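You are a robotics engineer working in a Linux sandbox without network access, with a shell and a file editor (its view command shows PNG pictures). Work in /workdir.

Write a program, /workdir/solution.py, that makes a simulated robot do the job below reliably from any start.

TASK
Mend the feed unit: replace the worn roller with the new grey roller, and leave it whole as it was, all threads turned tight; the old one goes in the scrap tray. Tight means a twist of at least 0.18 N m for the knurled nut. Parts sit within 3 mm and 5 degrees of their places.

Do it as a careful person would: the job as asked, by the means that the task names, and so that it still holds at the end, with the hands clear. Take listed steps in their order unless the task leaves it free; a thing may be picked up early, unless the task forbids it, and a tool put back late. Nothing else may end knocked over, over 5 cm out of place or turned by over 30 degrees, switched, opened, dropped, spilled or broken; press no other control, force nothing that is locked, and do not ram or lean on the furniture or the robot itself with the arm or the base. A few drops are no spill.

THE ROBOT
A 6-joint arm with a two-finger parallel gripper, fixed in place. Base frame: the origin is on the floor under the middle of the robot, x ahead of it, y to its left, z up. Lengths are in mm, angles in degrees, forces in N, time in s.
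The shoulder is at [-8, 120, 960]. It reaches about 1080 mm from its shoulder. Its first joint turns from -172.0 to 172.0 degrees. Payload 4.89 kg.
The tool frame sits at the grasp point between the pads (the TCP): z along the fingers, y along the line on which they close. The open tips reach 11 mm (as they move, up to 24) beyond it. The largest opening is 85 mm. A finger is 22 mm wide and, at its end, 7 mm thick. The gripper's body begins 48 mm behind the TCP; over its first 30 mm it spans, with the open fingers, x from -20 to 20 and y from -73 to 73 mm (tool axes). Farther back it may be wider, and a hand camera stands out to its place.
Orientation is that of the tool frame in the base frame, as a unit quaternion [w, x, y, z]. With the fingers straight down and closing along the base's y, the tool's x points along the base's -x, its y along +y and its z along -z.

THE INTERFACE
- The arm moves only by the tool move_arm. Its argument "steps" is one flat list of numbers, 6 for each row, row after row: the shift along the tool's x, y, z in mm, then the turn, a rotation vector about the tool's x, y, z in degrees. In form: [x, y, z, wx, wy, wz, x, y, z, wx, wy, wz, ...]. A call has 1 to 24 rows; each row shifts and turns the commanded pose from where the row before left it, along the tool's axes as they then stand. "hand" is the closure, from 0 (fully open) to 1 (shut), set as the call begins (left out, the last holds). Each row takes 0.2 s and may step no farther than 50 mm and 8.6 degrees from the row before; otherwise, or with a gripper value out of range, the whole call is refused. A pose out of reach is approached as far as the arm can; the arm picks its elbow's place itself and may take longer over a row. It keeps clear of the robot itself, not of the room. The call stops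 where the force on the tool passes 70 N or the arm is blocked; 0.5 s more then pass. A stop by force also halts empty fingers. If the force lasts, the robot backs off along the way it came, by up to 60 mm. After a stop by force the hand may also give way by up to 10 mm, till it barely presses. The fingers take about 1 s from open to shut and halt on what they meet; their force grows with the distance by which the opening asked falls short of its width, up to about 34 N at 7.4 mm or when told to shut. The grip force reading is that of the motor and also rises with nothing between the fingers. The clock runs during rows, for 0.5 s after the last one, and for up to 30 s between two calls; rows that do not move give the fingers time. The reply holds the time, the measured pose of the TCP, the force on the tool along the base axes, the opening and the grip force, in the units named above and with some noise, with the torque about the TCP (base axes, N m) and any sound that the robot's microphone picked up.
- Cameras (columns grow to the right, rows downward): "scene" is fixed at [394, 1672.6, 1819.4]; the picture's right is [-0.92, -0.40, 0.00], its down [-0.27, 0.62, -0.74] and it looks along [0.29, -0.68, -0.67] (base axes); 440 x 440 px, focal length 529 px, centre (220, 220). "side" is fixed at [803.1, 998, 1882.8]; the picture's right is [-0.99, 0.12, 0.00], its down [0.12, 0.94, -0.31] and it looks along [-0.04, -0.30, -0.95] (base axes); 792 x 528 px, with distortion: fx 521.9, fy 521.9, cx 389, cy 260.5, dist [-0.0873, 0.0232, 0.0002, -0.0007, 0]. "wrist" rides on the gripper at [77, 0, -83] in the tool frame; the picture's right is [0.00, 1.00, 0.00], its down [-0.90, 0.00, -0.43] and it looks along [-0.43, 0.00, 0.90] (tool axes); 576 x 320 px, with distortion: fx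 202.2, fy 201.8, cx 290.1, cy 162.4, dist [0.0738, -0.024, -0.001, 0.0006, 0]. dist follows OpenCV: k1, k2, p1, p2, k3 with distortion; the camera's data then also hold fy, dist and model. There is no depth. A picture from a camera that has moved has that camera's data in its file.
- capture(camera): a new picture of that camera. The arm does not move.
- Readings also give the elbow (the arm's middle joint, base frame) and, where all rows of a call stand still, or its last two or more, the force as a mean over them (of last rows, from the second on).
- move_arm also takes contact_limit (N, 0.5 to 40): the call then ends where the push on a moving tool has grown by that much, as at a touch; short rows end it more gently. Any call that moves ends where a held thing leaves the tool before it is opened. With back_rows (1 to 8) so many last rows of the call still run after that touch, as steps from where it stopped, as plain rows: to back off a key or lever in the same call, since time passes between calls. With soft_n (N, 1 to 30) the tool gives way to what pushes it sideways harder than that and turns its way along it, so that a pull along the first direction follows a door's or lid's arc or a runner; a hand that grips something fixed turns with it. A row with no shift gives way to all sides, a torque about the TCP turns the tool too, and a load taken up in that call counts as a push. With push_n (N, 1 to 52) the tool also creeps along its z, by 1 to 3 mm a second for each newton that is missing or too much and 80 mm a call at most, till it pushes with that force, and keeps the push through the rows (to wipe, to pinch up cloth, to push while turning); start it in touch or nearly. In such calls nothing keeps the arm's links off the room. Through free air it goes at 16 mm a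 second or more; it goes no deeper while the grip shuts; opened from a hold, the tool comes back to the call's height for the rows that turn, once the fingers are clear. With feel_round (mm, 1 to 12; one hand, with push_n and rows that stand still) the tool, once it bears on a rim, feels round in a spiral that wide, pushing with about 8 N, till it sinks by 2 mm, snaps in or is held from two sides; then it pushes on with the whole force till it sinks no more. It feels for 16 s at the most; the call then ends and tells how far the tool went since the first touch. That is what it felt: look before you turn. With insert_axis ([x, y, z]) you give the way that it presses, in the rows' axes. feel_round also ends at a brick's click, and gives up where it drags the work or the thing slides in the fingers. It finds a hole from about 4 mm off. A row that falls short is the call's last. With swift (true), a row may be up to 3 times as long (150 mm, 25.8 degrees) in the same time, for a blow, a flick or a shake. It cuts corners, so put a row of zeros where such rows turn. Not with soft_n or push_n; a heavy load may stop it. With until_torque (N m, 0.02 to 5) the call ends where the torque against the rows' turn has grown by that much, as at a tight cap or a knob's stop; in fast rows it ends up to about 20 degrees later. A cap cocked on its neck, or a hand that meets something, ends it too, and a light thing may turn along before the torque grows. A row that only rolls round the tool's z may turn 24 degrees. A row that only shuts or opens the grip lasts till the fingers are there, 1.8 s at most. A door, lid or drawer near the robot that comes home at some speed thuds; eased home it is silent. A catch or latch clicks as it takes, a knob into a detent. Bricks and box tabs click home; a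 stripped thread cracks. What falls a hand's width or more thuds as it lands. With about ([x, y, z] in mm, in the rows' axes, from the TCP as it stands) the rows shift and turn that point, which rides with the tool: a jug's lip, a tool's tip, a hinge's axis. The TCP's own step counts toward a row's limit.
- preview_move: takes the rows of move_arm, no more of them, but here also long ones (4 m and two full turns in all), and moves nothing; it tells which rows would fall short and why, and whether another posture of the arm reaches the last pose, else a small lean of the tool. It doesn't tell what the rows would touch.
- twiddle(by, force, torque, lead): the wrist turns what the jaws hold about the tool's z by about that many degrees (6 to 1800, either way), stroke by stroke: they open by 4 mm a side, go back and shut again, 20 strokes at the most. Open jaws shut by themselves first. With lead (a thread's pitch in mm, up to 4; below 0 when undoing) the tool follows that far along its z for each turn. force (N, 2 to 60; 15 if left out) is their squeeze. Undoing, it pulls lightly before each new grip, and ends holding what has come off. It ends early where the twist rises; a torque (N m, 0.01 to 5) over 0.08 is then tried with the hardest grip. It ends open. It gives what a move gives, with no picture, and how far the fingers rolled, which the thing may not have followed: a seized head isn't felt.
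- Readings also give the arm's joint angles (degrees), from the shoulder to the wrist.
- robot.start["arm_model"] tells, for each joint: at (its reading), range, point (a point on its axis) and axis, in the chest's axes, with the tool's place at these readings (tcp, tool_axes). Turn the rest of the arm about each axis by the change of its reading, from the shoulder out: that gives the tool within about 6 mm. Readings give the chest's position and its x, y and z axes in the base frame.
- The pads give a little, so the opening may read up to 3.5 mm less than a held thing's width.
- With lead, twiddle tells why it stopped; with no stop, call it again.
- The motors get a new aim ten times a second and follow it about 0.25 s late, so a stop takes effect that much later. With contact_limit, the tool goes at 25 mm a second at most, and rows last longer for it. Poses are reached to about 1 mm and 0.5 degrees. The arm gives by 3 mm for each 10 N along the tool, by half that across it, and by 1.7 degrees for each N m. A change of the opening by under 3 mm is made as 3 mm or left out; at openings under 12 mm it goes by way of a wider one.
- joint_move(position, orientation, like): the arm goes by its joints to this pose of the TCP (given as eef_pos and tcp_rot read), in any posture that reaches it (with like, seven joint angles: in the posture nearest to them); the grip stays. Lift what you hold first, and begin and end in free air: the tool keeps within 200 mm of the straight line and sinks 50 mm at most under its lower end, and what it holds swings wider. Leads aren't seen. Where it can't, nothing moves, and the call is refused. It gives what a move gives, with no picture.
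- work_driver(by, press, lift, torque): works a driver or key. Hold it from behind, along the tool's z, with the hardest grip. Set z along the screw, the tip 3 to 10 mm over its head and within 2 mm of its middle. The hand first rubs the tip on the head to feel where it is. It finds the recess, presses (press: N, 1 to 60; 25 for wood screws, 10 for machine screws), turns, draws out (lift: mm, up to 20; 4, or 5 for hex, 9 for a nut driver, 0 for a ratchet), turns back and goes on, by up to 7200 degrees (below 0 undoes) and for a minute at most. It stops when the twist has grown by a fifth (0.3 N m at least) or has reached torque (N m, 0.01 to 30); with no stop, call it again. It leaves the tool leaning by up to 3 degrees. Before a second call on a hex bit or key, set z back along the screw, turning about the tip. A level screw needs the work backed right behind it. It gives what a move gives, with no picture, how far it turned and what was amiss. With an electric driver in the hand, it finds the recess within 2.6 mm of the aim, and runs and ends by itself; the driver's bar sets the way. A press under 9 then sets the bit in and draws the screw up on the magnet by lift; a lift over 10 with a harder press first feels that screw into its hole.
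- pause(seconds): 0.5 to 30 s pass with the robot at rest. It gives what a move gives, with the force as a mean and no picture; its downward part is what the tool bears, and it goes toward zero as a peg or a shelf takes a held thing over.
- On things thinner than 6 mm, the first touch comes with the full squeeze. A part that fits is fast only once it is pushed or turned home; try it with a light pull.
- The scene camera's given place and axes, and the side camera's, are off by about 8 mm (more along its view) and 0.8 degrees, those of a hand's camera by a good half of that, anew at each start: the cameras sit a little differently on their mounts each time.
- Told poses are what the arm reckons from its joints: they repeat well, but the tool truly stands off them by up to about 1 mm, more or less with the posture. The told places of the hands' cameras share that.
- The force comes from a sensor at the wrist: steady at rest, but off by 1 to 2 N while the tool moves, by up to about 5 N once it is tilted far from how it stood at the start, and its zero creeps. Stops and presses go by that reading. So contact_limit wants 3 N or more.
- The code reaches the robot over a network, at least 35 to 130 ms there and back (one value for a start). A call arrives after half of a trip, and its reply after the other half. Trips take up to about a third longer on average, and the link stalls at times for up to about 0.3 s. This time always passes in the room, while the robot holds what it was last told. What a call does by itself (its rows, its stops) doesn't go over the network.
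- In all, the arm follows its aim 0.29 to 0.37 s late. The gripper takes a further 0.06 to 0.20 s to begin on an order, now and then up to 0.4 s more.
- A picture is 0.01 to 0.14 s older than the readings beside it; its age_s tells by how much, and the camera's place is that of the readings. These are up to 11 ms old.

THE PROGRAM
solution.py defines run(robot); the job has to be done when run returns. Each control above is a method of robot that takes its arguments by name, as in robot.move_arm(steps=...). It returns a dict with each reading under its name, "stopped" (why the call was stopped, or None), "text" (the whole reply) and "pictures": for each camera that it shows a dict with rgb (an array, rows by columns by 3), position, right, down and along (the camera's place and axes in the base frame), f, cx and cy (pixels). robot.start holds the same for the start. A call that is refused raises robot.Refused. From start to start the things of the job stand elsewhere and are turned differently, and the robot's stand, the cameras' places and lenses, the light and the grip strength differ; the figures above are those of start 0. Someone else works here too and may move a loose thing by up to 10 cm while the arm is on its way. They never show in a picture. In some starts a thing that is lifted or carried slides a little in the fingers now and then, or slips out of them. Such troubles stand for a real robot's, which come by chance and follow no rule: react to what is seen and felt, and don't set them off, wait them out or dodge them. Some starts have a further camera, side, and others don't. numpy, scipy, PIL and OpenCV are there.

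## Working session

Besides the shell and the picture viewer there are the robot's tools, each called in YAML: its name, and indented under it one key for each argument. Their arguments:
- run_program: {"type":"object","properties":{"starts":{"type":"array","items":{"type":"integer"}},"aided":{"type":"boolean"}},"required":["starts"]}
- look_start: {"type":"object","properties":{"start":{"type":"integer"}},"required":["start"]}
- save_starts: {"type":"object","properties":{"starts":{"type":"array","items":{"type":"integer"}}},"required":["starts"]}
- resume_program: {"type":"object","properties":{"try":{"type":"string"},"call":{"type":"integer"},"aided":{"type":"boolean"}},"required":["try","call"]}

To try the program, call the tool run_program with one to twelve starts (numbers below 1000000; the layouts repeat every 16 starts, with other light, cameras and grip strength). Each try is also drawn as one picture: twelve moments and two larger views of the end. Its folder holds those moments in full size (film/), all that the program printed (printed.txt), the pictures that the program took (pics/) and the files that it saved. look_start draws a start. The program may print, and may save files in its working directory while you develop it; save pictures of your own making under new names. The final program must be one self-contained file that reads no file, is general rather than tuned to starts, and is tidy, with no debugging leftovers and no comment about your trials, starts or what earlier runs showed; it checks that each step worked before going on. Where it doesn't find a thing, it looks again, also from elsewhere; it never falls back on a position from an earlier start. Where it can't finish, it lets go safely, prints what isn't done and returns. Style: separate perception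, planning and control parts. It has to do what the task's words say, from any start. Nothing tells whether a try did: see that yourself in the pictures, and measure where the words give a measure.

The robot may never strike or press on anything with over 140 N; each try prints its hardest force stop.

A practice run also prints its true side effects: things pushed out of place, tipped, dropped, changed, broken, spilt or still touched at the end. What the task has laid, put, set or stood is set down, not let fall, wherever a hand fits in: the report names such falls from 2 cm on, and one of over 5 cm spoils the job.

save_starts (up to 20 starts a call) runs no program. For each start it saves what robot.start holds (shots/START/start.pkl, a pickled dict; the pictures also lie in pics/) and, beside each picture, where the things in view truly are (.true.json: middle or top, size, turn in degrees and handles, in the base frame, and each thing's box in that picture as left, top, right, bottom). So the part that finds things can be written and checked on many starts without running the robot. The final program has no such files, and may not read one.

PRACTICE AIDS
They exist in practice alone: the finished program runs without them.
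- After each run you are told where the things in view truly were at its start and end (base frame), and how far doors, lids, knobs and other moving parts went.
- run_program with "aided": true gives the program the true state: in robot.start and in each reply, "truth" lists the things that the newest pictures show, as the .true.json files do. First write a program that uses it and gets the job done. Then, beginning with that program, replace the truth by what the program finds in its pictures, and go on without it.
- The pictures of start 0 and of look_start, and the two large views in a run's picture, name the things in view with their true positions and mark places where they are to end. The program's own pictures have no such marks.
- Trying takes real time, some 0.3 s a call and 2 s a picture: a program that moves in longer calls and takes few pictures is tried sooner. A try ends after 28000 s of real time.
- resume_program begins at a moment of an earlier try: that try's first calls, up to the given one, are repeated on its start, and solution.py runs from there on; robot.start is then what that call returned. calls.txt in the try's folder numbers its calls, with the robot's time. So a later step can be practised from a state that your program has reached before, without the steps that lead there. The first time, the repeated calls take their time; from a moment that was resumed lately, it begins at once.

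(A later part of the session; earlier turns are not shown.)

```bash
cd /workdir; sed -n '238,362p' runs/028_start131/log.txt | cut -c1-260
```

```text
 205  353.3  > take_off brass bush
 205  353.3   > make_room 
 205  353.3   > lift_off brass bush
 205  353.3    > reach_for brass bush
 205  353.3     > hover_over 
 205  353.3      = plan_grip 22 [573.2 498.2 878.3 y-80.0 t0.0] 34.0 cpu 0.1
 206  355.0      . 1 {'hand': 0.6} [573.3, 641.6, 838.2] y165 t0.0 F [-0.4, -0.1, 0.0] Mz -0.03 o 33.7 
 206  355.0      > travel 
 207  357.4       . 8 {'swift': True} [572.9, 498.0, 920.3] y100 t0.2 F [0.0, 0.1, 0.6] Mz -0.03 o 33.7 
 208  357.4      = track_unit  True [573.0 498.2 780.6 y103.7 t0.0]  0.61/393 0.60/394 0.62/299 cpu 0.1
 208  357.4     > descend 
 209  360.1      . 9 {'contact_limit': 5.0} [572.7, 498.0, 878.2] y100 t0.2 F [0.2, -0.2, 1.0] Mz 0.0 o 33.7 
 210  361.4    . 1 {'hand': 1.0} [572.7, 497.9, 878.2] y100 t0.2 F [0.0, -0.2, 0.4] Mz 0.01 o 21.9 
 211  361.4    = grip brass bush was [-0.3 -0.0 19.6 y180.0 t0.2] now [-1.0 0.2 19.6 y180.0 t0.2]  0.49/66
 211  361.4    > lift 
 212  364.4     . 11 {'contact_limit': 9.0} [572.8, 497.6, 919.9] y100 t0.2 F [-0.1, -0.4, -0.1] Mz -0.01 o 21.9 
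 212  364.4   > park 
 212  364.4    > set_down 
 212  364.4     > travel 
 213  366.8      . 13 {'swift': False} [601.3, 394.1, 871.3] y104 t0.3 F [-0.3, 0.2, 0.9] Mz 0.0 o 0.0 S 9: the held thing left the tool; the commanded pose is now
 213  366.8      ! travel Mishap('it slipped out of the fingers')
 213  366.8     ! set_down Mishap('it slipped out of the fingers')
 213  366.8    ! park Mishap('it slipped out of the fingers')
 213  366.8   ! take_off Mishap('it slipped out of the fingers')
 213  366.8  > recover 
 214  368.1   . 1 {'hand': 0.91} [601.3, 393.6, 871.0] y104 t0.2 F [-0.4, -0.2, 1.1] Mz -0.01 o 8.0  heard: thud, thud, thud
 215  370.9   . 10 {'contact_limit': 15.0} [600.8, 394.4, 916.1] y104 t0.2 F [0.4, -0.2, 0.2] Mz -0.01 o 8.0 
 215  370.9  > search brass bush
 215  370.9   > look_around 
 215  370.9    > travel 
 216  372.8     . 6 {'swift': True} [600.9, 394.7, 1000.6] y164 t0.3 F [0.2, -0.4, 0.5] Mz -0.01 o 8.0 
 217  374.7    . 1 {'hand': 0.0} [601.0, 394.6, 1000.4] y164 t0.3 F [0.1, -0.6, 0.4] Mz -0.01 o 85.2 
 218  374.7    > travel 
 219  377.7     . 10 {'swift': True} [601.0, 394.4, 1000.5] y24 t0.2 F [0.1, -0.2, 0.5] Mz 0.0 o 85.2 
 220  377.7    > travel 
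 221  380.7     . 10 {'swift': True} [601.3, 395.1, 1000.4] y-116 t0.2 F [-0.6, -0.1, 1.1] Mz -0.01 o 85.2 
 222  380.7   = track_unit  True [572.7 498.9 780.6 y103.9 t0.0]  0.57/978 0.56/978 0.55/811 cpu 0.3
 222  380.7   = is_seated brass bush False  0.13/153 cpu 0.0
 222  380.7   = candidates brass bush []  cpu 0.5
 222  380.7   > follow_up brass bush
 222  380.7   > look_around 
 222  380.7    > travel 
 223  383.8     . 7 {'swift': True} [701.1, 257.3, 1000.9] y-129 t0.4 F [0.3, -0.6, 1.0] Mz -0.01 o 85.2 
 224  383.8    > travel 
 225  386.8     . 10 {'swift': True} [701.4, 257.6, 1000.6] y10 t0.3 F [-0.1, -0.3, 0.7] Mz -0.01 o 85.2 
 226  386.8    > travel 
 227  389.7     . 10 {'swift': True} [701.4, 257.7, 1000.7] y151 t0.1 F [-0.1, -0.6, 0.8] Mz -0.01 o 85.2 
 228  389.7   = track_unit  True [572.0 498.3 780.6 y103.3 t0.0]  0.50/1831 0.50/1830 0.48/1513 cpu 0.6
 228  389.7   = is_seated brass bush False  0.12/300 cpu 0.0
 228  389.7   = candidates brass bush [('0.29', '[674.0 793.3 791.6 y127.9 t90.0]', '')]  cpu 1.1
 228  389.7   > follow_up brass bush
 228  389.7   > look_around 
 228  389.7    > travel 
 229  394.7     . 12 {'swift': True} [500.3, 531.6, 1001.0] y179 t0.2 F [0.1, -0.8, 0.9] Mz -0.02 o 85.2 
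 230  394.7    > travel 
 231  397.7     . 11 {'swift': True} [500.6, 531.9, 1000.9] y39 t0.0 F [-0.2, 0.0, 1.4] Mz -0.02 o 85.2 
 232  397.7    > travel 
 233  400.7     . 11 {'swift': True} [500.7, 531.8, 1000.7] y-101 t0.2 F [0.0, -0.4, 1.0] Mz -0.01 o 85.2 
 234  400.7   = track_unit  True [572.7 498.8 780.6 y103.4 t0.0]  0.47/2775 0.47/2774 0.45/2299 cpu 0.9
 234  400.7   = is_seated brass bush False  0.11/439 cpu 0.0
 234  400.7   = candidates brass bush [('0.25', '[674.0 793.1 791.6 y123.7 t90.0]', '')]  cpu 1.6
 234  400.7   > follow_up brass bush
 234  400.7   > look_around 
 234  400.7    > travel 
 235  405.7     . 8 {'swift': True} [698.0, 465.1, 1001.1] y-113 t0.1 F [-0.5, -0.2, 0.6] Mz -0.02 o 85.2 
 236  405.7    > travel 
 237  408.5     . 10 {'swift': True} [698.0, 465.0, 1001.0] y26 t0.2 F [-0.1, -0.6, 0.9] Mz -0.01 o 85.2 
 238  408.5    > travel 
 239  411.4     . 10 {'swift': True} [698.1, 465.0, 1000.9] y166 t0.1 F [-0.1, -0.3, 1.1] Mz -0.02 o 85.2 
 240  411.4   = track_unit  True [572.8 498.6 780.6 y103.5 t0.0]  0.47/3778 0.47/3778 0.45/3139 cpu 1.3
 240  411.4   = is_seated brass bush False  0.13/600 cpu 0.1
 240  411.4   = candidates brass bush []  cpu 1.2
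 240  411.4   > follow_up brass bush
 240  411.4   > look_around 
 240  411.4    > travel 
 241  416.6     . 9 {'swift': True} [504.4, 323.7, 1000.3] y162 t0.3 F [0.4, -0.3, 0.8] Mz -0.02 o 85.2 
 242  416.6    > travel 
 243  419.4     . 10 {'swift': True} [504.5, 323.8, 1000.5] y22 t0.2 F [0.0, -0.3, 0.6] Mz -0.01 o 85.2 
 244  419.4    > travel 
 245  422.2     . 10 {'swift': True} [504.5, 323.9, 1000.5] y-118 t0.1 F [-0.2, -0.3, 0.8] Mz 0.01 o 85.2 
 246  422.2   = track_unit  True [572.6 498.8 780.6 y103.4 t0.0]  0.48/4378 0.48/4380 0.46/3692 cpu 1.5
 246  422.2   = is_seated brass bush False  0.11/656 cpu 0.1
 246  422.2   = candidates brass bush []  cpu 1.3
 246  422.2   > follow_up brass bush
 246  422.2   > look_around 
 246  422.2    > travel 
 247  428.6     . 13 {'swift': True} [801.5, 119.6, 1000.1] y-141 t0.2 F [0.1, -0.2, 0.9] Mz 0.0 o 85.2 
 248  428.6    > travel 
 249  431.4     . 10 {'swift': True} [801.3, 119.8, 1000.2] y-1 t0.2 F [-0.1, -0.3, 0.9] Mz -0.02 o 85.2 
 250  431.4    > travel 
 251  434.3     . 10 {'swift': True} [801.3, 119.9, 1000.0] y139 t0.1 F [0.4, -0.3, 0.5] Mz -0.02 o 85.2 
 252  434.3   = track_unit  True [572.6 498.7 780.6 y103.4 t0.0]  0.47/4460 0.47/4461 0.46/3773 cpu 1.7
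 252  434.3   = is_seated brass bush False  0.12/657 cpu 0.1
 252  434.3   = candidates brass bush [('0.51', '[244.8 834.6 791.6 y147.6 t90.0]', ''), ('0.37', '[737.1 979.9 791.6 y24.9 t90.0]', ''), ('0.33', '[244.5 807.2 791.6 y141.0 t90.0]', '')]  cpu 2.5
 252  434.3   > follow_up brass bush
 252  434.3    > look_around 
 252  434.3     > travel 
 253  444.3      . 24 {'swift': True} [369.0, 675.0, 1094.6] y162 t0.2 F [0.2, -0.1, 1.1] Mz -0.03 o 85.2 
 254  446.8      . 9 {'swift': True} [244.1, 834.4, 1014.4] y168 t0.3 F [-1.1, -0.7, 2.3] Mz -0.08 o 85.2 
 255  446.8     > travel 
 256  449.1      . 7 {'swift': True} [244.7, 834.5, 1014.7] y88 t0.2 F [-1.1, -0.7, 1.2] Mz 0.0 o 85.2 
 257  449.1     > travel 
 258  452.7      . 14 {'swift': True} [244.5, 834.2, 1014.6] y-72 t0.1 F [0.2, -0.5, 0.9] Mz 0.0 o 85.2 
 259  452.7    = examine brass bush 0.00 [244.8 834.6 786.6 y147.6 t0.0] up 0  0.09/96 0.08/100 0.04/99 0.19/74 0.05/100 0.09/96 0.04/89 cpu 0.2
 259  452.7    > look_around 
 259  452.7     > travel 
 260  457.6      . 19 {'swift': True} [573.7, 742.6, 864.2] y-93 t0.2 F [-0.4, -0.5, 0.5] Mz -0.02 o 85.2 
 261  457.6     > travel 
 262  460.4      . 10 {'swift': True} [573.9, 743.5, 863.9] y47 t0.1 F [-0.3, -0.1, 0.9] Mz -0.01 o 85.2 
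 263  460.4     > travel 
 264  463.3      . 10 {'swift': True} [573.9, 743.4, 863.9] y-173 t0.3 F [0.0, -0.5, 0.2] Mz 0.0 o 85.2 
 265  463.3    = examine brass bush 0.00 [737.1 979.9 786.6 y24.9 t0.0] up 0  0.00/0 0.00/0 0.00/0 0.00/0 0.00/0 0.00/0 0.00/0 cpu 0.0
 265  463.3   > follow_up brass bush
 265  463.3    > look_around 
 265  463.3     > travel 
 266  467.8      . 18 {'swift': True} [244.1, 806.5, 1043.9] y168 t0.2 F [0.5, 0.1, 1.2] Mz -0.02 o 85.2 
 267  467.8     > travel 
 268  471.2      . 13 {'swift': True} [242.6, 809.1, 1052.6] y-12 t1.5 F [-4.4, 3.2, 15.2] Mz 0.21 o 86.0 
 268  471.2      ! travel Mishap("the hand didn't get to its place")
 268  471.2     ! look_around Mishap("the hand didn't get to its place")
 268  471.2    ! follow_up Mishap("the hand didn't get to its place")
 268  471.2   ! search Mishap("the hand didn't get to its place")
 268  471.2  > recover 
 269  473.8   . 9 {'contact_limit': 15.0} [244.4, 806.8, 1088.7] y-12 t0.2 F [-0.3, -0.7, 0.3] Mz -0.02 o 85.2 
 269  473.8  > search brass bush
```

View /workdir/runs/028_start131/film.png

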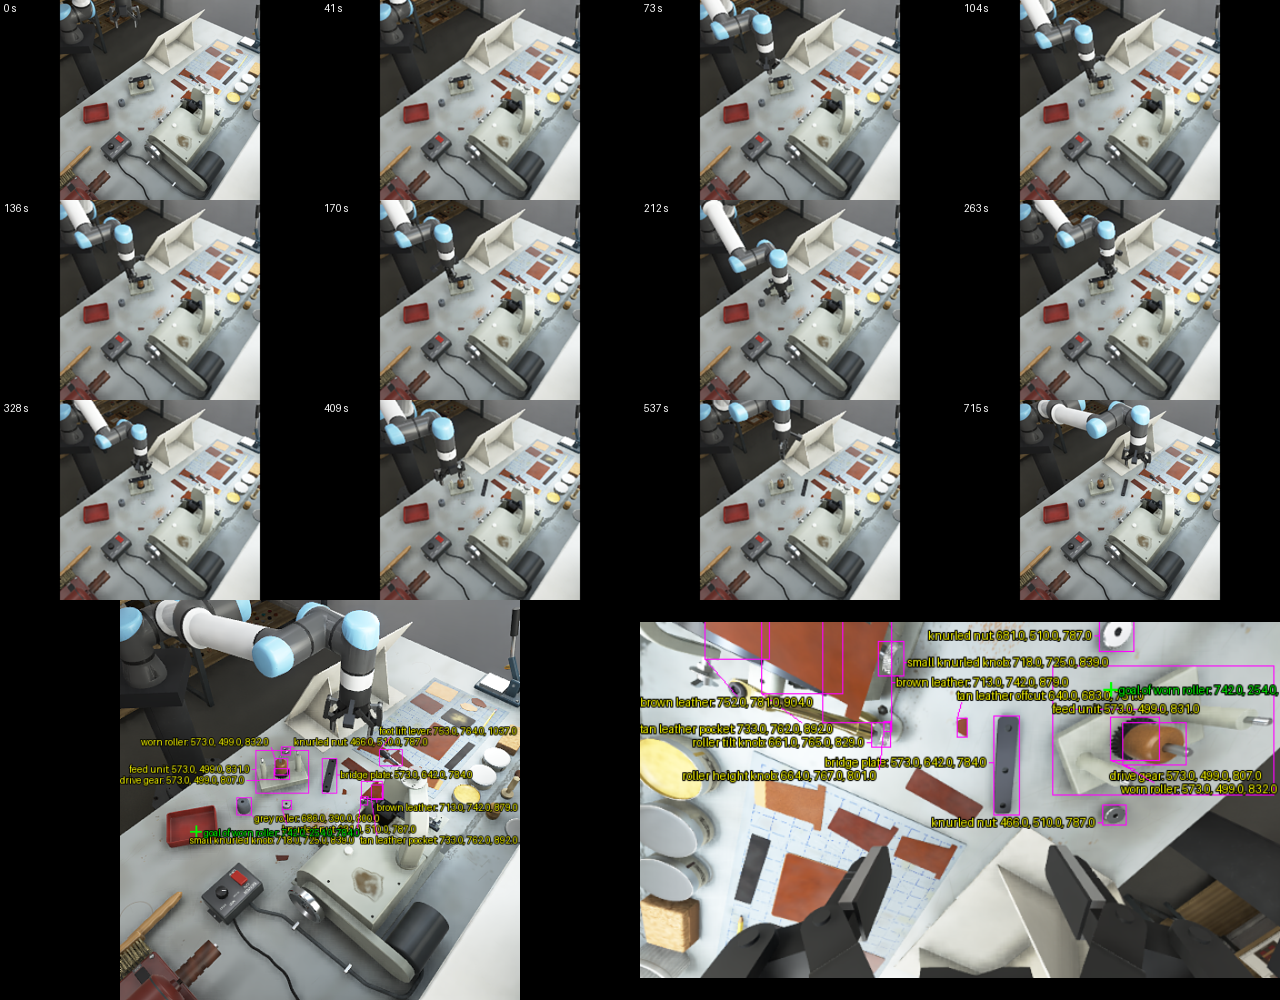

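```bash
cd /workdir; cat src/g_job.py
```

```text
# ======================================================================================
# The job
# ======================================================================================

TIGHT_TWIST = 0.30     # what the wrist reads when a nut is well over the twist that is asked
NUT_OPENING = NUT.width + 10
MOST_STEPS = 80        # the job takes about 15 steps when nothing goes wrong


class Worker:
    """Looks for things, and takes, carries and sets down parts."""

    def __init__(self, robot):
        self.robot = robot
        self.shape = ArmShape(robot.start)
        self.arm = Arm(robot, self.shape)
        self.scene = Scene()
        self.load = self.held = None      # the part in the fingers, and its pose in the tool frame

    def terrain(self, without=None):
        return Terrain(self.shape, self.scene.unit[:3, 3], self.scene.room, self.scene.bodies(without))

    def travel(self, goal):
        points = hand_points(self.arm.opening)
        if self.load:
            points = np.vstack([points, transform(self.held, body_points(self.load.kind))])
            self.arm.move(plan_route(self.terrain(), self.arm.aim, goal, points, 2, clearance(self.load.kind)), 18)
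        else:
            self.arm.move(plan_route(self.terrain(), self.arm.aim, goal, points, 3, 20), 32, 16)

    def look(self):
        view = self.arm.look()
        if self.load:
            view.hide(transform(view.tool @ self.held, self.load.kind.hull))
        return view

    def look_around(self, target, height, count=3):
        views = []
        tools = plan_outlooks(self.terrain(), target, height, count)
        if tools and self.shape.turn_between(self.arm.aim, tools[0]) > self.shape.turn_between(self.arm.aim, tools[-1]):
            tools.reverse()
        for tool in tools:
            self.travel(tool)
            if not self.load:
                self.arm.open_to(85)
            views.append(self.look())
        return views

    # ---- Getting to know the bench

    def stereo_views(self, tool):
        views = []
        for shift in ((0, 0, 0), (0, 55, 0), (55, 0, 0), (0, -55, 0)):
            self.arm.move([self.shape.drawn_in(tool @ frame(shift), 10.0)], 45, 16)
            views.append(self.arm.look())
        return views

    def tall_things(self, azimuth, height):
        """Points on the upper parts of the tall things in this direction, seen from high up near the robot."""
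        group = self.stereo_views(tool_down(self.shape.polar(azimuth, 480, height), azimuth))
        points = stereo_points(group[0], group[1:], self.scene.bench - 25, height - 180)
        return points[points[:, 2] > self.scene.bench + TALL]

    def find_unit(self, height):
        """Looks down from high up, first where the scene camera points. Returns the views that show the unit."""
        camera, shape = self.robot.start["pictures"]["scene"], self.shape
        eye, along = np.array(camera["position"]), np.array(camera["along"])
        azimuth = shape.azimuth(eye + along * (shape.origin[2] - 110 - eye[2]) / along[2])
        self.arm.move([shape.drawn_in(shifted(self.arm.aim, UP * (height - self.arm.aim[2, 3])))], 45)
        for swing in (0, -35, 35, -70, 70, 0):
            way = np.linspace(shape.azimuth(self.arm.aim[:3, 3]), azimuth + swing, 5)[1:]
            tools = [tool_down(shape.polar(angle, 620, height), angle) for angle in way]
            self.arm.move(tools, 45, 16)
            views = self.stereo_views(tools[-1])
            points = stereo_points(views[0], views[1:], height - 600, height - 50)
            if len(points) < 200:
                continue
            centre = shape.polar(azimuth + swing, 720, bench_height(points))
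            region = Region(centre, 400, BenchMap(views, centre), 70)
            support, self.scene.unit = search_unit(views, self.scene.fitted(), region, centre[2], SINKING)
            if support > GOOD_SUPPORT:
                return views
        raise GiveUp("the feed unit was not found")

    def calibrate(self, views, reaches):
        """Fits the unit and the camera's mount together."""
        solids = unit_solids(self.scene.fitted())
        self.scene.unit = fit_edges(views, solids, self.scene.unit, SINKING, reaches, calibrate=True)
        for view in views:
            view.hide_fingers()
        if edge_support(views, solids, self.scene.unit)[0] < GOOD_SUPPORT:
            raise Mishap("the views of the unit don't agree")

    def touch_unit(self):
        """Feels the height of a nut's top, which the pictures can't tell from the camera's height on the hand."""
        scene, arm = self.scene, self.arm
        tops = [scene.seat(nut)[:3, 3] + UP * NUT.height / 2 for nut in scene.nuts]
        touch = plan_touch(self.terrain(), tops, arm.aim)
        if touch is None:
            raise GiveUp("the feed unit is out of reach")
        above = self.shape.drawn_in(shifted(touch, UP * 40))
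        self.travel(above)
        arm.close()
        arm.move([shifted(touch, UP * 28)], 10)
        rises = []
        while len(rises) < 2 or abs(rises[-1] - rises[-2]) > 0.6:
            if len(rises) > 4 or not arm.feel_to(shifted(touch, -UP * 28), 2.5, 4.0):
                raise Mishap("the nut's top was not felt")
            rises.append(arm.pose[2, 3] - touch[2, 3])
            arm.follow([shifted(touch, UP * (rises[-1] + 8))], 8.0)
        rise = np.mean(rises[-2:])
        arm.move([shifted(above, UP * min(rise, 0))], 15)
        arm.mount[:3] += rise * arm.look().told[2, :3]
        scene.lift_all(rise)

    def survey(self):
        """Maps the bench, finds the unit, the tray and the grey roller, and calibrates the hand camera."""
        scene, shape = self.scene, self.shape
        height = shape.origin[2] + 220
        self.arm.open_to(85)
        groups = [self.find_unit(height)]
        azimuth = shape.azimuth(scene.unit[:3, 3])
        for turn, aside in ((90, 20), (-90, -90)):
            place = np.append((scene.unit[:3, 3] + aside * heading(azimuth + 90))[:2], height - 25)
            groups.append(self.stereo_views(shape.drawn_in(tool_down(place, azimuth + turn), 60.0)))
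        views = sum(groups, [])
        self.calibrate(views, (14, 12, 10, 8, 6, 4, 2.5, 1.5))
        points = [stereo_points(group[0], group[1:], scene.bench - 25, height - 60) for group in groups]
        scene.set_room(np.vstack(points + [self.tall_things(azimuth + swing, height + 160) for swing in (20, -20)]))
        views += self.look_around(scene.unit[:3, 3], 165, 4)
        self.calibrate(views[:12:2] + views[12:], (4, 2.5, 1.5, 1.5))
        self.touch_unit()
        for view in views:
            view.hide_fingers()
        scene.map = BenchMap(views[:12], scene.unit[:3, 3])
        for part in (scene.tray, scene.grey):
            found = scene.candidates(views, part, scene.unit[:3, 3], 450)
            part.lost = not found or found[0][0] < GOOD_SUPPORT + 0.05
            part.pose = None if part.lost else found[0][1]
        scene.complete_room()

    def follow_up(self, part, candidates):
        """Looks closely at what may be a lost part. Returns whether it was found."""
        for support, pose in candidates:
            if support < SURE_SUPPORT or part.kind is NUT:
                support, pose = self.scene.examine(self.look_around(pose[:3, 3], 50 + part.kind.length), part, pose)
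            if support > GOOD_SUPPORT:
                part.turn_up(pose)
                self.scene.clear_room()
                return True
            part.rule_out(pose)
        return False

    def search(self, part):
        """Looks for a part that isn't where it was, from more and more places. Faint signs are followed last."""
        scene = self.scene
        last = np.append((scene.unit if part.pose is None else part.pose)[:2, 3], scene.bench)
        azimuth, views, faint = self.shape.azimuth(last), [], []
        for turn, aside in ((0, 0), (-90, 170), (90, 170), (0, 120), (180, 120), (-90, 340)):
            views += self.look_around(last + aside * heading(azimuth + turn), 220)
            scene.track_unit(views)
            if scene.find_seated(views, part):
                return
            found = scene.candidates(views, part, last, 250 + aside)
            likely = [item for item in found[:3] if item[0] > GOOD_SUPPORT]
            if self.follow_up(part, likely):
                return
            if likely:
                views = []      # the part may have been moved since they were taken
            faint += [item for item in found if item[0] <= GOOD_SUPPORT]
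        if not self.follow_up(part, ranked(faint)[:8]):
            raise GiveUp(f"the {part.kind.name} was not found")

    def search_unit_again(self):
        scene, views = self.scene, []
        for height in (190, 290):
            views += self.look_around(scene.unit[:3, 3], height)
            if scene.track_unit(views):
                return
            support, pose = search_unit(views, scene.fitted(), Region(scene.unit[:3, 3], 200, scene.map, 70),
                                        scene.bench)
            if support > GOOD_SUPPORT:
                scene.unit = upright(pose[:3, 3], yaw_of(scene.unit) + wrap(yaw_of(pose) - yaw_of(scene.unit), 180))
                return
        raise GiveUp("the feed unit was lost from sight")

    def sight_unit(self, view):
        """Follows the unit in a view from near by. Returns whether it has stayed about where it was."""
        before = self.scene.unit
        if not self.scene.track_unit([view]):
            self.search_unit_again()
            return False
        return gap(before, self.scene.unit) + abs(wrap(yaw_of(before) - yaw_of(self.scene.unit))) < 8

    def sight(self, part):
        """Follows a loose part in a view from near by. Returns how far it has moved."""
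        before = part.pose
        if self.scene.track([self.look()], part):
            return gap(before, part.pose)
        part.go_missing(before)
        raise Mishap(f"the {part.kind.name} is not where it was")

    # ---- Taking and setting down

    def descend(self, tool):
        """Goes straight to the pose with the empty hand, feeling its way."""
        arm = self.arm
        if arm.feel_to(tool, 5.0):
            if distance(arm.pose, tool) > 2.0:
                raise Mishap("the fingers met something on the way down")
            arm.follow([shifted(arm.aim, UP * 1.5)], 5.0)
        arm.settle(tool)

    def close_on(self, part):
        """Grips a part that sits on the unit, and moves to where that pushes the unit to neither side."""
        arm = self.arm
        if not arm.grip(part.kind.width):
            part.go_missing(self.scene.seat(part))
            raise Mishap(f"the fingers missed the {part.kind.name}")
        push = arm.push @ arm.aim[:3, 1]
        if abs(push) > 3.0:
            arm.follow([arm.aim @ frame((0, 0.15 * push, 0))], 5.0)

    def take_up(self, part, pose):
        self.load, self.held = part, measure_held(self.arm.look(), part.kind, in_fingers(self.arm.pose, pose))
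        part.fitted, part.pose, part.misses, part.grips = False, None, [], []

    def lift(self, height):
        """Lifts the gripped part. If it sticks, it is put back and let go."""
        start, part = self.arm.aim, self.load
        if self.arm.feel_to(shifted(start, UP * height), 4.0, 9.0):
            self.arm.feel_to(start, 4.0)
            part.go_missing(start @ self.held)
            self.let_go()
            raise Mishap(f"the {part.kind.name} sticks")

    def drag(self, part, tool, shift):
        """Draws a part out of a place where the fingers can't get round it."""
        arm = self.arm
        self.travel(shifted(tool, UP * 30))
        arm.close()
        if arm.feel_to(shifted(tool, -UP * 8), 3.0, 4.0):
            arm.drag(shift)
        part.go_missing(shifted(part.pose, shift))
        part.grips = []
        arm.move([shifted(arm.aim, UP * 30)], 12)

    def pick(self, part):
        """Takes a loose part and lifts it a little, or else draws it into the open."""
        arm, kind, tried = self.arm, part.kind, part.grips
        for _ in range(4):
            terrain = self.terrain(part)
            cost, tool, opening = plan_grip(terrain, kind, part.pose, arm.aim, kind.height + 25,
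                                            lambda tool: like_any(tool, tried))
            if cost + 100 * len(tried) > Terrain.PENALTIES[0]:
                drag_cost, *drag = plan_drag(terrain, self.scene.map, kind, part.pose)
                if drag_cost < cost + 100 * len(tried):
                    return self.drag(part, *drag)
            if tool is None:
                raise GiveUp(f"the {kind.name} is out of reach")
            planned, part.grips = part.pose, tried + [tool]
            arm.open_to(opening)
            self.travel(backed_off(tool, kind.height + 25))
            if self.sight(part) < 8:
                break
        tool = follow_part(kind, tool, planned, part.pose)
        arm.move([backed_off(tool, kind.height + 10)], 15)
        self.descend(tool)
        if self.sight(part) > 4:
            raise Mishap(f"the {kind.name} has moved")
        if not arm.grip(grip_width(kind, inverse(tool) @ part.pose)):
            part.go_missing(part.pose)
            raise Mishap(f"the fingers missed the {kind.name}")
        self.take_up(part, part.pose)
        self.lift(25)

    def check_load(self, view):
        """Follows the held part in the fingers."""
        support, held = track_held(view, self.load.kind, self.held)
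        if support < HELD_SUPPORT:
            raise Mishap(f"the {self.load.kind.name} has shifted in the fingers")
        self.held = held

    def let_go(self):
        """Opens the fingers and draws them off the part."""
        part, arm = self.load, self.arm
        self.load = None
        arm.open_to(grip_width(part.kind, self.held) + FINGER_ROOM)
        arm.move([self.shape.drawn_in(backed_off(arm.aim, part.kind.height + 22), 1.0)], 12)

    def set_down(self, tool):
        """Lowers the held part till it stands, which it should with the tool at this pose, and lets it go."""
        part, arm = self.load, self.arm
        self.travel(shifted(tool, UP * (clearance(part.kind) + 6)))
        if not arm.feel_to(shifted(tool, -UP * 6), 3.0, 4.0):
            raise Mishap(f"nothing bears the {part.kind.name}")
        floor = TRAY_FLOOR if TRAY_FLOOR in self.scene.floors_under(tool @ self.held) else 0.0
        part.pose = settled(part.kind, arm.pose @ self.held, self.scene.bench + floor)
        self.let_go()
        part.lost = tilt_of(tool) > 20
        if not part.lost:
            self.sight(part)

    def park(self):
        scene = self.scene
        neighbours = np.vstack([filled(body) for body in scene.bodies()])
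        tool = plan_parking(self.terrain(), scene.map, self.load.kind, self.held, self.arm.aim, scene.unit, neighbours)
        if tool is None:
            raise GiveUp(f"there is no room to set the {self.load.kind.name} down")
        self.set_down(tool)
< truncated lines 313-329 >
...is being turned
        self.strokes = None           # the lowest and highest yaw of the strokes on that nut
        self.slides_back = 0
        self.both_tried = self.inspected = False

    def hover_over(self, plan):
        """Goes over the tool pose that `plan` gives with its lift, till the unit is seen to stay. Returns the pose."""
        for _ in range(4):
            tool, lift = plan()
            if tool is None:
                raise GiveUp("a part of the unit is out of reach")
            self.travel(self.shape.drawn_in(shifted(tool, UP * lift), 3.0))
            unit = self.scene.unit
            if self.load:
                self.check_load(self.arm.look())
            if self.sight_unit(self.look()):
                return self.scene.unit @ inverse(unit) @ tool
        raise Mishap("the unit keeps moving")

    def reach_for(self, part, lift):
        """Brings the open fingers round a part on the shaft."""
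        def plan():
            seat = self.scene.seat(part)
            _, tool, opening = plan_grip(self.terrain(part), part.kind, seat, self.arm.aim, lift,
                                         lambda tool: 10 * side_on(seat, tool) + 300 * tilt_of(tool))
            self.arm.open_to(opening or self.arm.opening)
            return tool, lift

        self.descend(self.hover_over(plan))

    def slide_unit(self, shift):
        """Slides the unit on the bench, holding it low down by its roller."""
        scene, arm = self.scene, self.arm
        roller = scene.worn if scene.worn.fitted else scene.grey
        lift = STUD_TOP + 14 - (roller.kind.seat - roller.kind.height / 2)

        def plan():
            return plan_sliding(self.terrain(roller), roller.kind, scene.seat(roller), shift), lift

        arm.open_to(roller.kind.width + FINGER_ROOM)
        tool = self.hover_over(plan)
        before = scene.unit
        self.descend(tool)
        self.close_on(roller)
        give = 4.0 * unit_vector(shift)
        arm.feel_to(shifted(arm.aim, shift + give), 3.0, 30.0)
        arm.follow([shifted(arm.aim, -give)], 3.0)
        scene.unit = shifted(scene.unit, (arm.pose - tool)[:3, 3] * [1, 1, 0])
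        arm.open_to(roller.kind.width + FINGER_ROOM)
        arm.move([shifted(arm.aim, UP * lift)], 12)
        self.sight_unit(self.look())
        return scene.unit[:3, 3] - before[:3, 3]

    def make_room(self):
        """Slides the unit a little where a nut is out of reach or too near to something."""
        scene = self.scene
        if scene.worn.fitted or scene.grey.fitted:
            terrain = Terrain(self.shape, scene.unit[:3, 3], scene.room[scene.room[:, 2] > scene.bench + 35],
                              scene.loose_bodies())
            shift = plan_unit_shift(terrain, scene.map, scene.unit, self.shift)
            if shift is None:
                raise GiveUp("the feed unit is out of reach")
            if shift.any():
                self.shift += self.slide_unit(shift)

    def reach_for_nut(self, nut):
        """Brings the open fingers round a nut on its stud, centred on it by feel."""
        def plan():
            place = grip_at(NUT, self.scene.place(nut), 0)[:3, 3]
            _, self.strokes = plan_strokes(self.terrain(nut), place)
            return tool_down(place, self.strokes[0] + 90), 26 - nut.undone

        self.arm.open_to(NUT_OPENING)
        self.descend(self.hover_over(plan))
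        self.close_on(nut)
        self.nut_grip = self.arm.aim[:3, 3].copy()
        self.arm.open_to(NUT_OPENING)

    def regrip(self, nut, yaw):
        """Takes a new grip on the nut at this yaw."""
        self.arm.move([tool_down(self.nut_grip, yaw)], 10, 22)
        self.close_on(nut)
        self.nut_grip[:2] = self.arm.aim[:2, 3]

    def stroke(self, nut, angle, press=0.0, **options):
        """Turns the gripped nut clockwise, following its thread. Returns why it was stopped, or None."""
        arm, start = self.arm, self.arm.yaw
        stopped = arm.roll(angle, angle / 360 * THREAD_PITCH + press, **options)
        nut.undone += (arm.yaw - start) / 360 * THREAD_PITCH
        if not stopped:
            self.nut_grip += 0.07 * arm.push
        return stopped

    def comes_off(self):
        """Pulls lightly at the gripped nut; it goes back down if its thread still holds."""
        start = self.arm.aim
        if self.arm.feel_to(shifted(start, UP * 6), 1.0, 4.0):
            self.arm.follow([start], 5.0)
            return False
        return True

    def unscrew(self, nut):
        arm = self.arm
        self.reach_for_nut(nut)
        low, high = self.strokes
        while nut.undone < 2 * THREAD_LENGTH:
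            self.regrip(nut, low)
            if self.stroke(nut, low - high):
                raise Mishap("the nut could not be turned")
            self.nut_grip[2] = arm.aim[2, 3]
            if nut.undone > THREAD_LENGTH + 0.2 and self.comes_off():
                nut.undone = THREAD_LENGTH
                self.take_up(nut, shifted(self.scene.place(nut), UP * 6))
                arm.move([shifted(arm.aim, UP * 12)], 6)
                return
            arm.open_to(NUT_OPENING)
        raise GiveUp("a nut doesn't come off")

    def lift_off(self, part):
        """Draws a part up off the shaft."""
        lift = STUD_TOP + 12 - (part.kind.seat - part.kind.height / 2)
        self.reach_for(part, lift)
        self.close_on(part)
        self.take_up(part, self.scene.seat(part))
        self.lift(lift)

    def take_off(self, part):
        self.make_room()
        if part.kind is NUT:
            self.unscrew(part)
        else:
            self.lift_off(part)
        if part is not self.scene.worn:
            self.park()

    def scrap(self, part):
        """Stands the part in the middle of the tray."""
        scene = self.scene
        if self.load is not part and not self.fetch(part):
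            return
        for _ in range(4):
            place = upright(scene.tray.pose[:3, 3] + UP * (TRAY_FLOOR - TRAY.height / 2 + part.kind.height / 2),
                            yaw_of(scene.tray.pose))
            tool = plan_scrapping(self.terrain(), part.kind, self.held, place, self.arm.aim)
            if tool is None:
                raise GiveUp("the scrap tray is out of reach")
            self.travel(self.shape.drawn_in(shifted(tool, UP * 45)))
            self.check_load(self.arm.look())
            if self.sight(scene.tray) < 8:
                return self.set_down(tool)
        raise Mishap("the tray keeps moving")

    def put_on(self, part):
        """Lowers the held part over its stud or the shaft, till it bears where it should."""
        scene, arm, kind = self.scene, self.arm, part.kind
        part.undone = THREAD_LENGTH if kind is NUT else 0.0
        peg = (SHAFT_TOP if kind.round and kind is not NUT else STUD_TOP) - (kind.seat - kind.height / 2) - part.undone

        def plan():
            seat = shifted(scene.seat(part), UP * part.undone)
            if kind is not NUT:
                return plan_fitting(self.terrain(), kind, self.held, seat, arm.aim, peg + 20), peg + clearance(kind) + 4
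            _, self.strokes = plan_strokes(self.terrain(), grip_at(NUT, scene.seat(part), 0)[:3, 3])
            return carrying(tool_down(seat[:3, 3], self.strokes[1]), self.held, seat), peg + 18

        tool = self.hover_over(plan)
        tool = carrying(tool, self.held, shifted(scene.seat(part), UP * part.undone))
        arm.move([shifted(tool, UP * (peg + 5))], 8)
        arm.settle(tool)
        arm.feel_to(shifted(tool, -UP * 5), 2.0 if kind is NUT else 4.0)
        caught = kind is not NUT
        if kind is NUT or arm.pose[2, 3] > tool[2, 3] + 3:
            caught |= arm.feel_round(3.0)
            arm.follow([shifted(arm.aim, UP * 2)], 5.0)
            arm.feel_to(shifted(arm.aim, UP * (tool[2, 3] - 5 - arm.aim[2, 3])), 3.0)
        if not -4 < arm.pose[2, 3] - tool[2, 3] < (3.0 if caught else 1.6):
            arm.feel_to(shifted(tool, UP * (peg + 18)), 5.0, 12.0)
            raise Mishap(f"the {kind.name} didn't go on")
        part.fitted, part.tight = True, False

    def start_thread(self, nut):
        """Gives the held nut its first turn on the stud, pressing lightly."""
        arm, (low, high) = self.arm, self.strokes
        axis, start = (arm.pose @ self.held)[:3, 3] * [1, 1, 0], arm.aim
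        arm.follow([upright(axis + UP * (angle / 360 * THREAD_PITCH - 0.7), angle) @ shifted(start, -axis)
                    for angle in np.linspace(0, low - high, 7)], 5.0, 12.0, swift=True)
        nut.undone -= (high - low) / 360 * THREAD_PITCH
        self.nut_grip = axis + (arm.aim - arm.pose)[:3, 3] * [1, 1, 0] + 0.15 * arm.push
        self.load = None
        arm.open_to(NUT_OPENING)

    def fit(self, part):
        self.make_room()
        if not self.fetch(part):
            return
        self.put_on(part)
        if part.kind is NUT:
            self.start_thread(part)
            return self.screw_down(part)
        self.let_go()
        view = self.look()
        self.scene.track_unit([view])
        if not self.scene.is_seated([view], part):
            part.go_missing(self.scene.seat(part))
            raise Mishap(f"the {part.kind.name} is not seen on its seat")

    def wrench(self, low):
        """Turns the gripped nut in small steps, no farther than to this yaw. Returns whether it came tight."""
        twists = [0.0, 0.0]
        while sorted(twists)[-2] < TIGHT_TWIST and self.arm.yaw > low:
            self.arm.roll(3.0)
            twists.append(self.arm.twist)
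        return sorted(twists)[-2] >= TIGHT_TWIST

    def screw_down(self, nut, snug=False):
        """Turns a nut that is on its stud, between the open fingers, till it is tight."""
        arm, (low, high) = self.arm, self.strokes
        self.nut_grip[2] = grip_at(NUT, self.scene.seat(nut), 0)[2, 3] + 0.5
        nut.tight = False
        for _ in range(int(360 * (nut.undone + 4) / THREAD_PITCH / (high - low))):
            self.regrip(nut, high)
            snug = snug or self.stroke(nut, high - low, 0.7 * (nut.undone > THREAD_LENGTH - 0.2),
                                       turn=22.5 if nut.undone > 1.0 else 9.0, until_torque=0.15)
            nut.tight = bool(snug) and self.wrench(low)
            arm.open_to(NUT_OPENING)
            if nut.tight:
                nut.undone = 0.0
                arm.move([shifted(arm.aim, UP * 26)], 12)
                return
        nut.undone = THREAD_LENGTH
        raise Mishap("the nut doesn't come tight")

    def tighten(self, nut):
        self.reach_for_nut(nut)
        self.screw_down(nut)

    def try_again(self, nut):
        """Makes sure that a nut has stayed tight while the other was tightened."""
        self.reach_for_nut(nut)
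        self.screw_down(nut, snug=True)
        self.both_tried = True

    def slide_back(self):
        self.slides_back += 1
        self.shift += self.slide_unit(-self.shift)

    def inspect(self):
        """Looks the finished work over. What isn't seen in its place counts as lost."""
        scene = self.scene
        views = self.look_around(scene.unit[:3, 3], 190)
        if not scene.track_unit(views):
            return self.search_unit_again()
        for nut in scene.nuts:
            if not scene.is_seated(views, nut):
                nut.go_missing(scene.seat(nut))
        views = self.look_around(scene.tray.pose[:3, 3] - UP * TRAY.height / 2, 190, 2)
        for part in (scene.tray, scene.worn):
            if not scene.track(views, part):
                part.go_missing(part.pose)
        self.inspected = not any(part.lost for part in scene.things)

    def next_step(self):
        """The step that the state of things calls for, followed by its part if it has one; None when all is done."""
        scene = self.scene
        if scene.map is None:
            return self.survey,
        for part in scene.things:
            if part.lost:
                return self.search, part
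        if scene.worn.fitted:
            top_down = (*scene.nuts, scene.plate, scene.bush, scene.worn)
            return self.take_off, next(part for part in top_down if part.fitted)
        if not scene.is_scrapped(scene.worn):
            return self.scrap, scene.worn
        for part in (scene.grey, scene.bush, scene.plate, *scene.nuts):
            if not part.fitted:
                return self.fit, part
            if part.kind is NUT and not part.tight:
                return self.tighten, part
        if not self.both_tried:
            return self.try_again, scene.nuts[0]
        if np.linalg.norm(self.shift) > 2.5 and self.slides_back < 2:
            return self.slide_back,
        return None if self.inspected else (self.inspect,)

    def recover(self):
        """Gets the hand clear and empty after a mishap."""
        arm = self.arm
        if self.load and arm.width_held is None:
            self.load.go_missing(arm.pose @ self.held)
            self.load = None
        if self.load:
            self.park()
        else:
            arm.open_to(arm.opening + 8 * arm.shut)
            arm.feel_to(self.shape.drawn_in(backed_off(arm.aim, 45), 1.0), 5.0, 15.0)

    def work(self):
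        """Takes step after step till all is done; after a mishap the hand is first got clear."""
        troubled = False
        for _ in range(MOST_STEPS):
            step = (self.recover,) if troubled else self.next_step()
            if step is None:
                return
            try:
                step[0](*step[1:])
                troubled = False
            except Mishap as mishap:
                print("Trying again:", mishap)
                troubled = True
        raise GiveUp("too much went wrong")

    def leave_off(self):
        """Sets down what is in the fingers, if need be right where the hand is, and gets the hand clear."""
        arm = self.arm
        with suppress(Mishap, GiveUp):
            self.recover()
        with suppress(Mishap, GiveUp):
            if self.load:
                arm.feel_to(shifted(arm.aim, UP * (self.scene.bench - arm.aim[2, 3])), 4.0, 4.0)
                self.let_go()
        with suppress(Mishap):
            arm.feel_to(self.shape.drawn_in(shifted(arm.aim, UP * 80)), 5.0, 15.0)

    def left_to_do(self):
        scene = self.scene
        jobs = [] if scene.is_scrapped(scene.worn) else ["the worn roller is not in the tray"]
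        jobs += [f"a {part.kind.name} is not fitted" for part in scene.parts[1:] if not part.fitted]
        jobs += ["a nut is not tight" for nut in scene.nuts if nut.fitted and not nut.tight and not scene.worn.fitted]
        return list(dict.fromkeys(jobs)) or ["the last checks were not made"]


def run(robot):
    job = Job(robot)
    try:
        job.work()
        print("Done: the grey roller is in, both nuts are tight and the worn roller is in the tray.")
    except GiveUp as reason:
        job.leave_off()
        print(f"Stopped, since {reason}. Not done: {'; '.join(job.left_to_do())}.")
```

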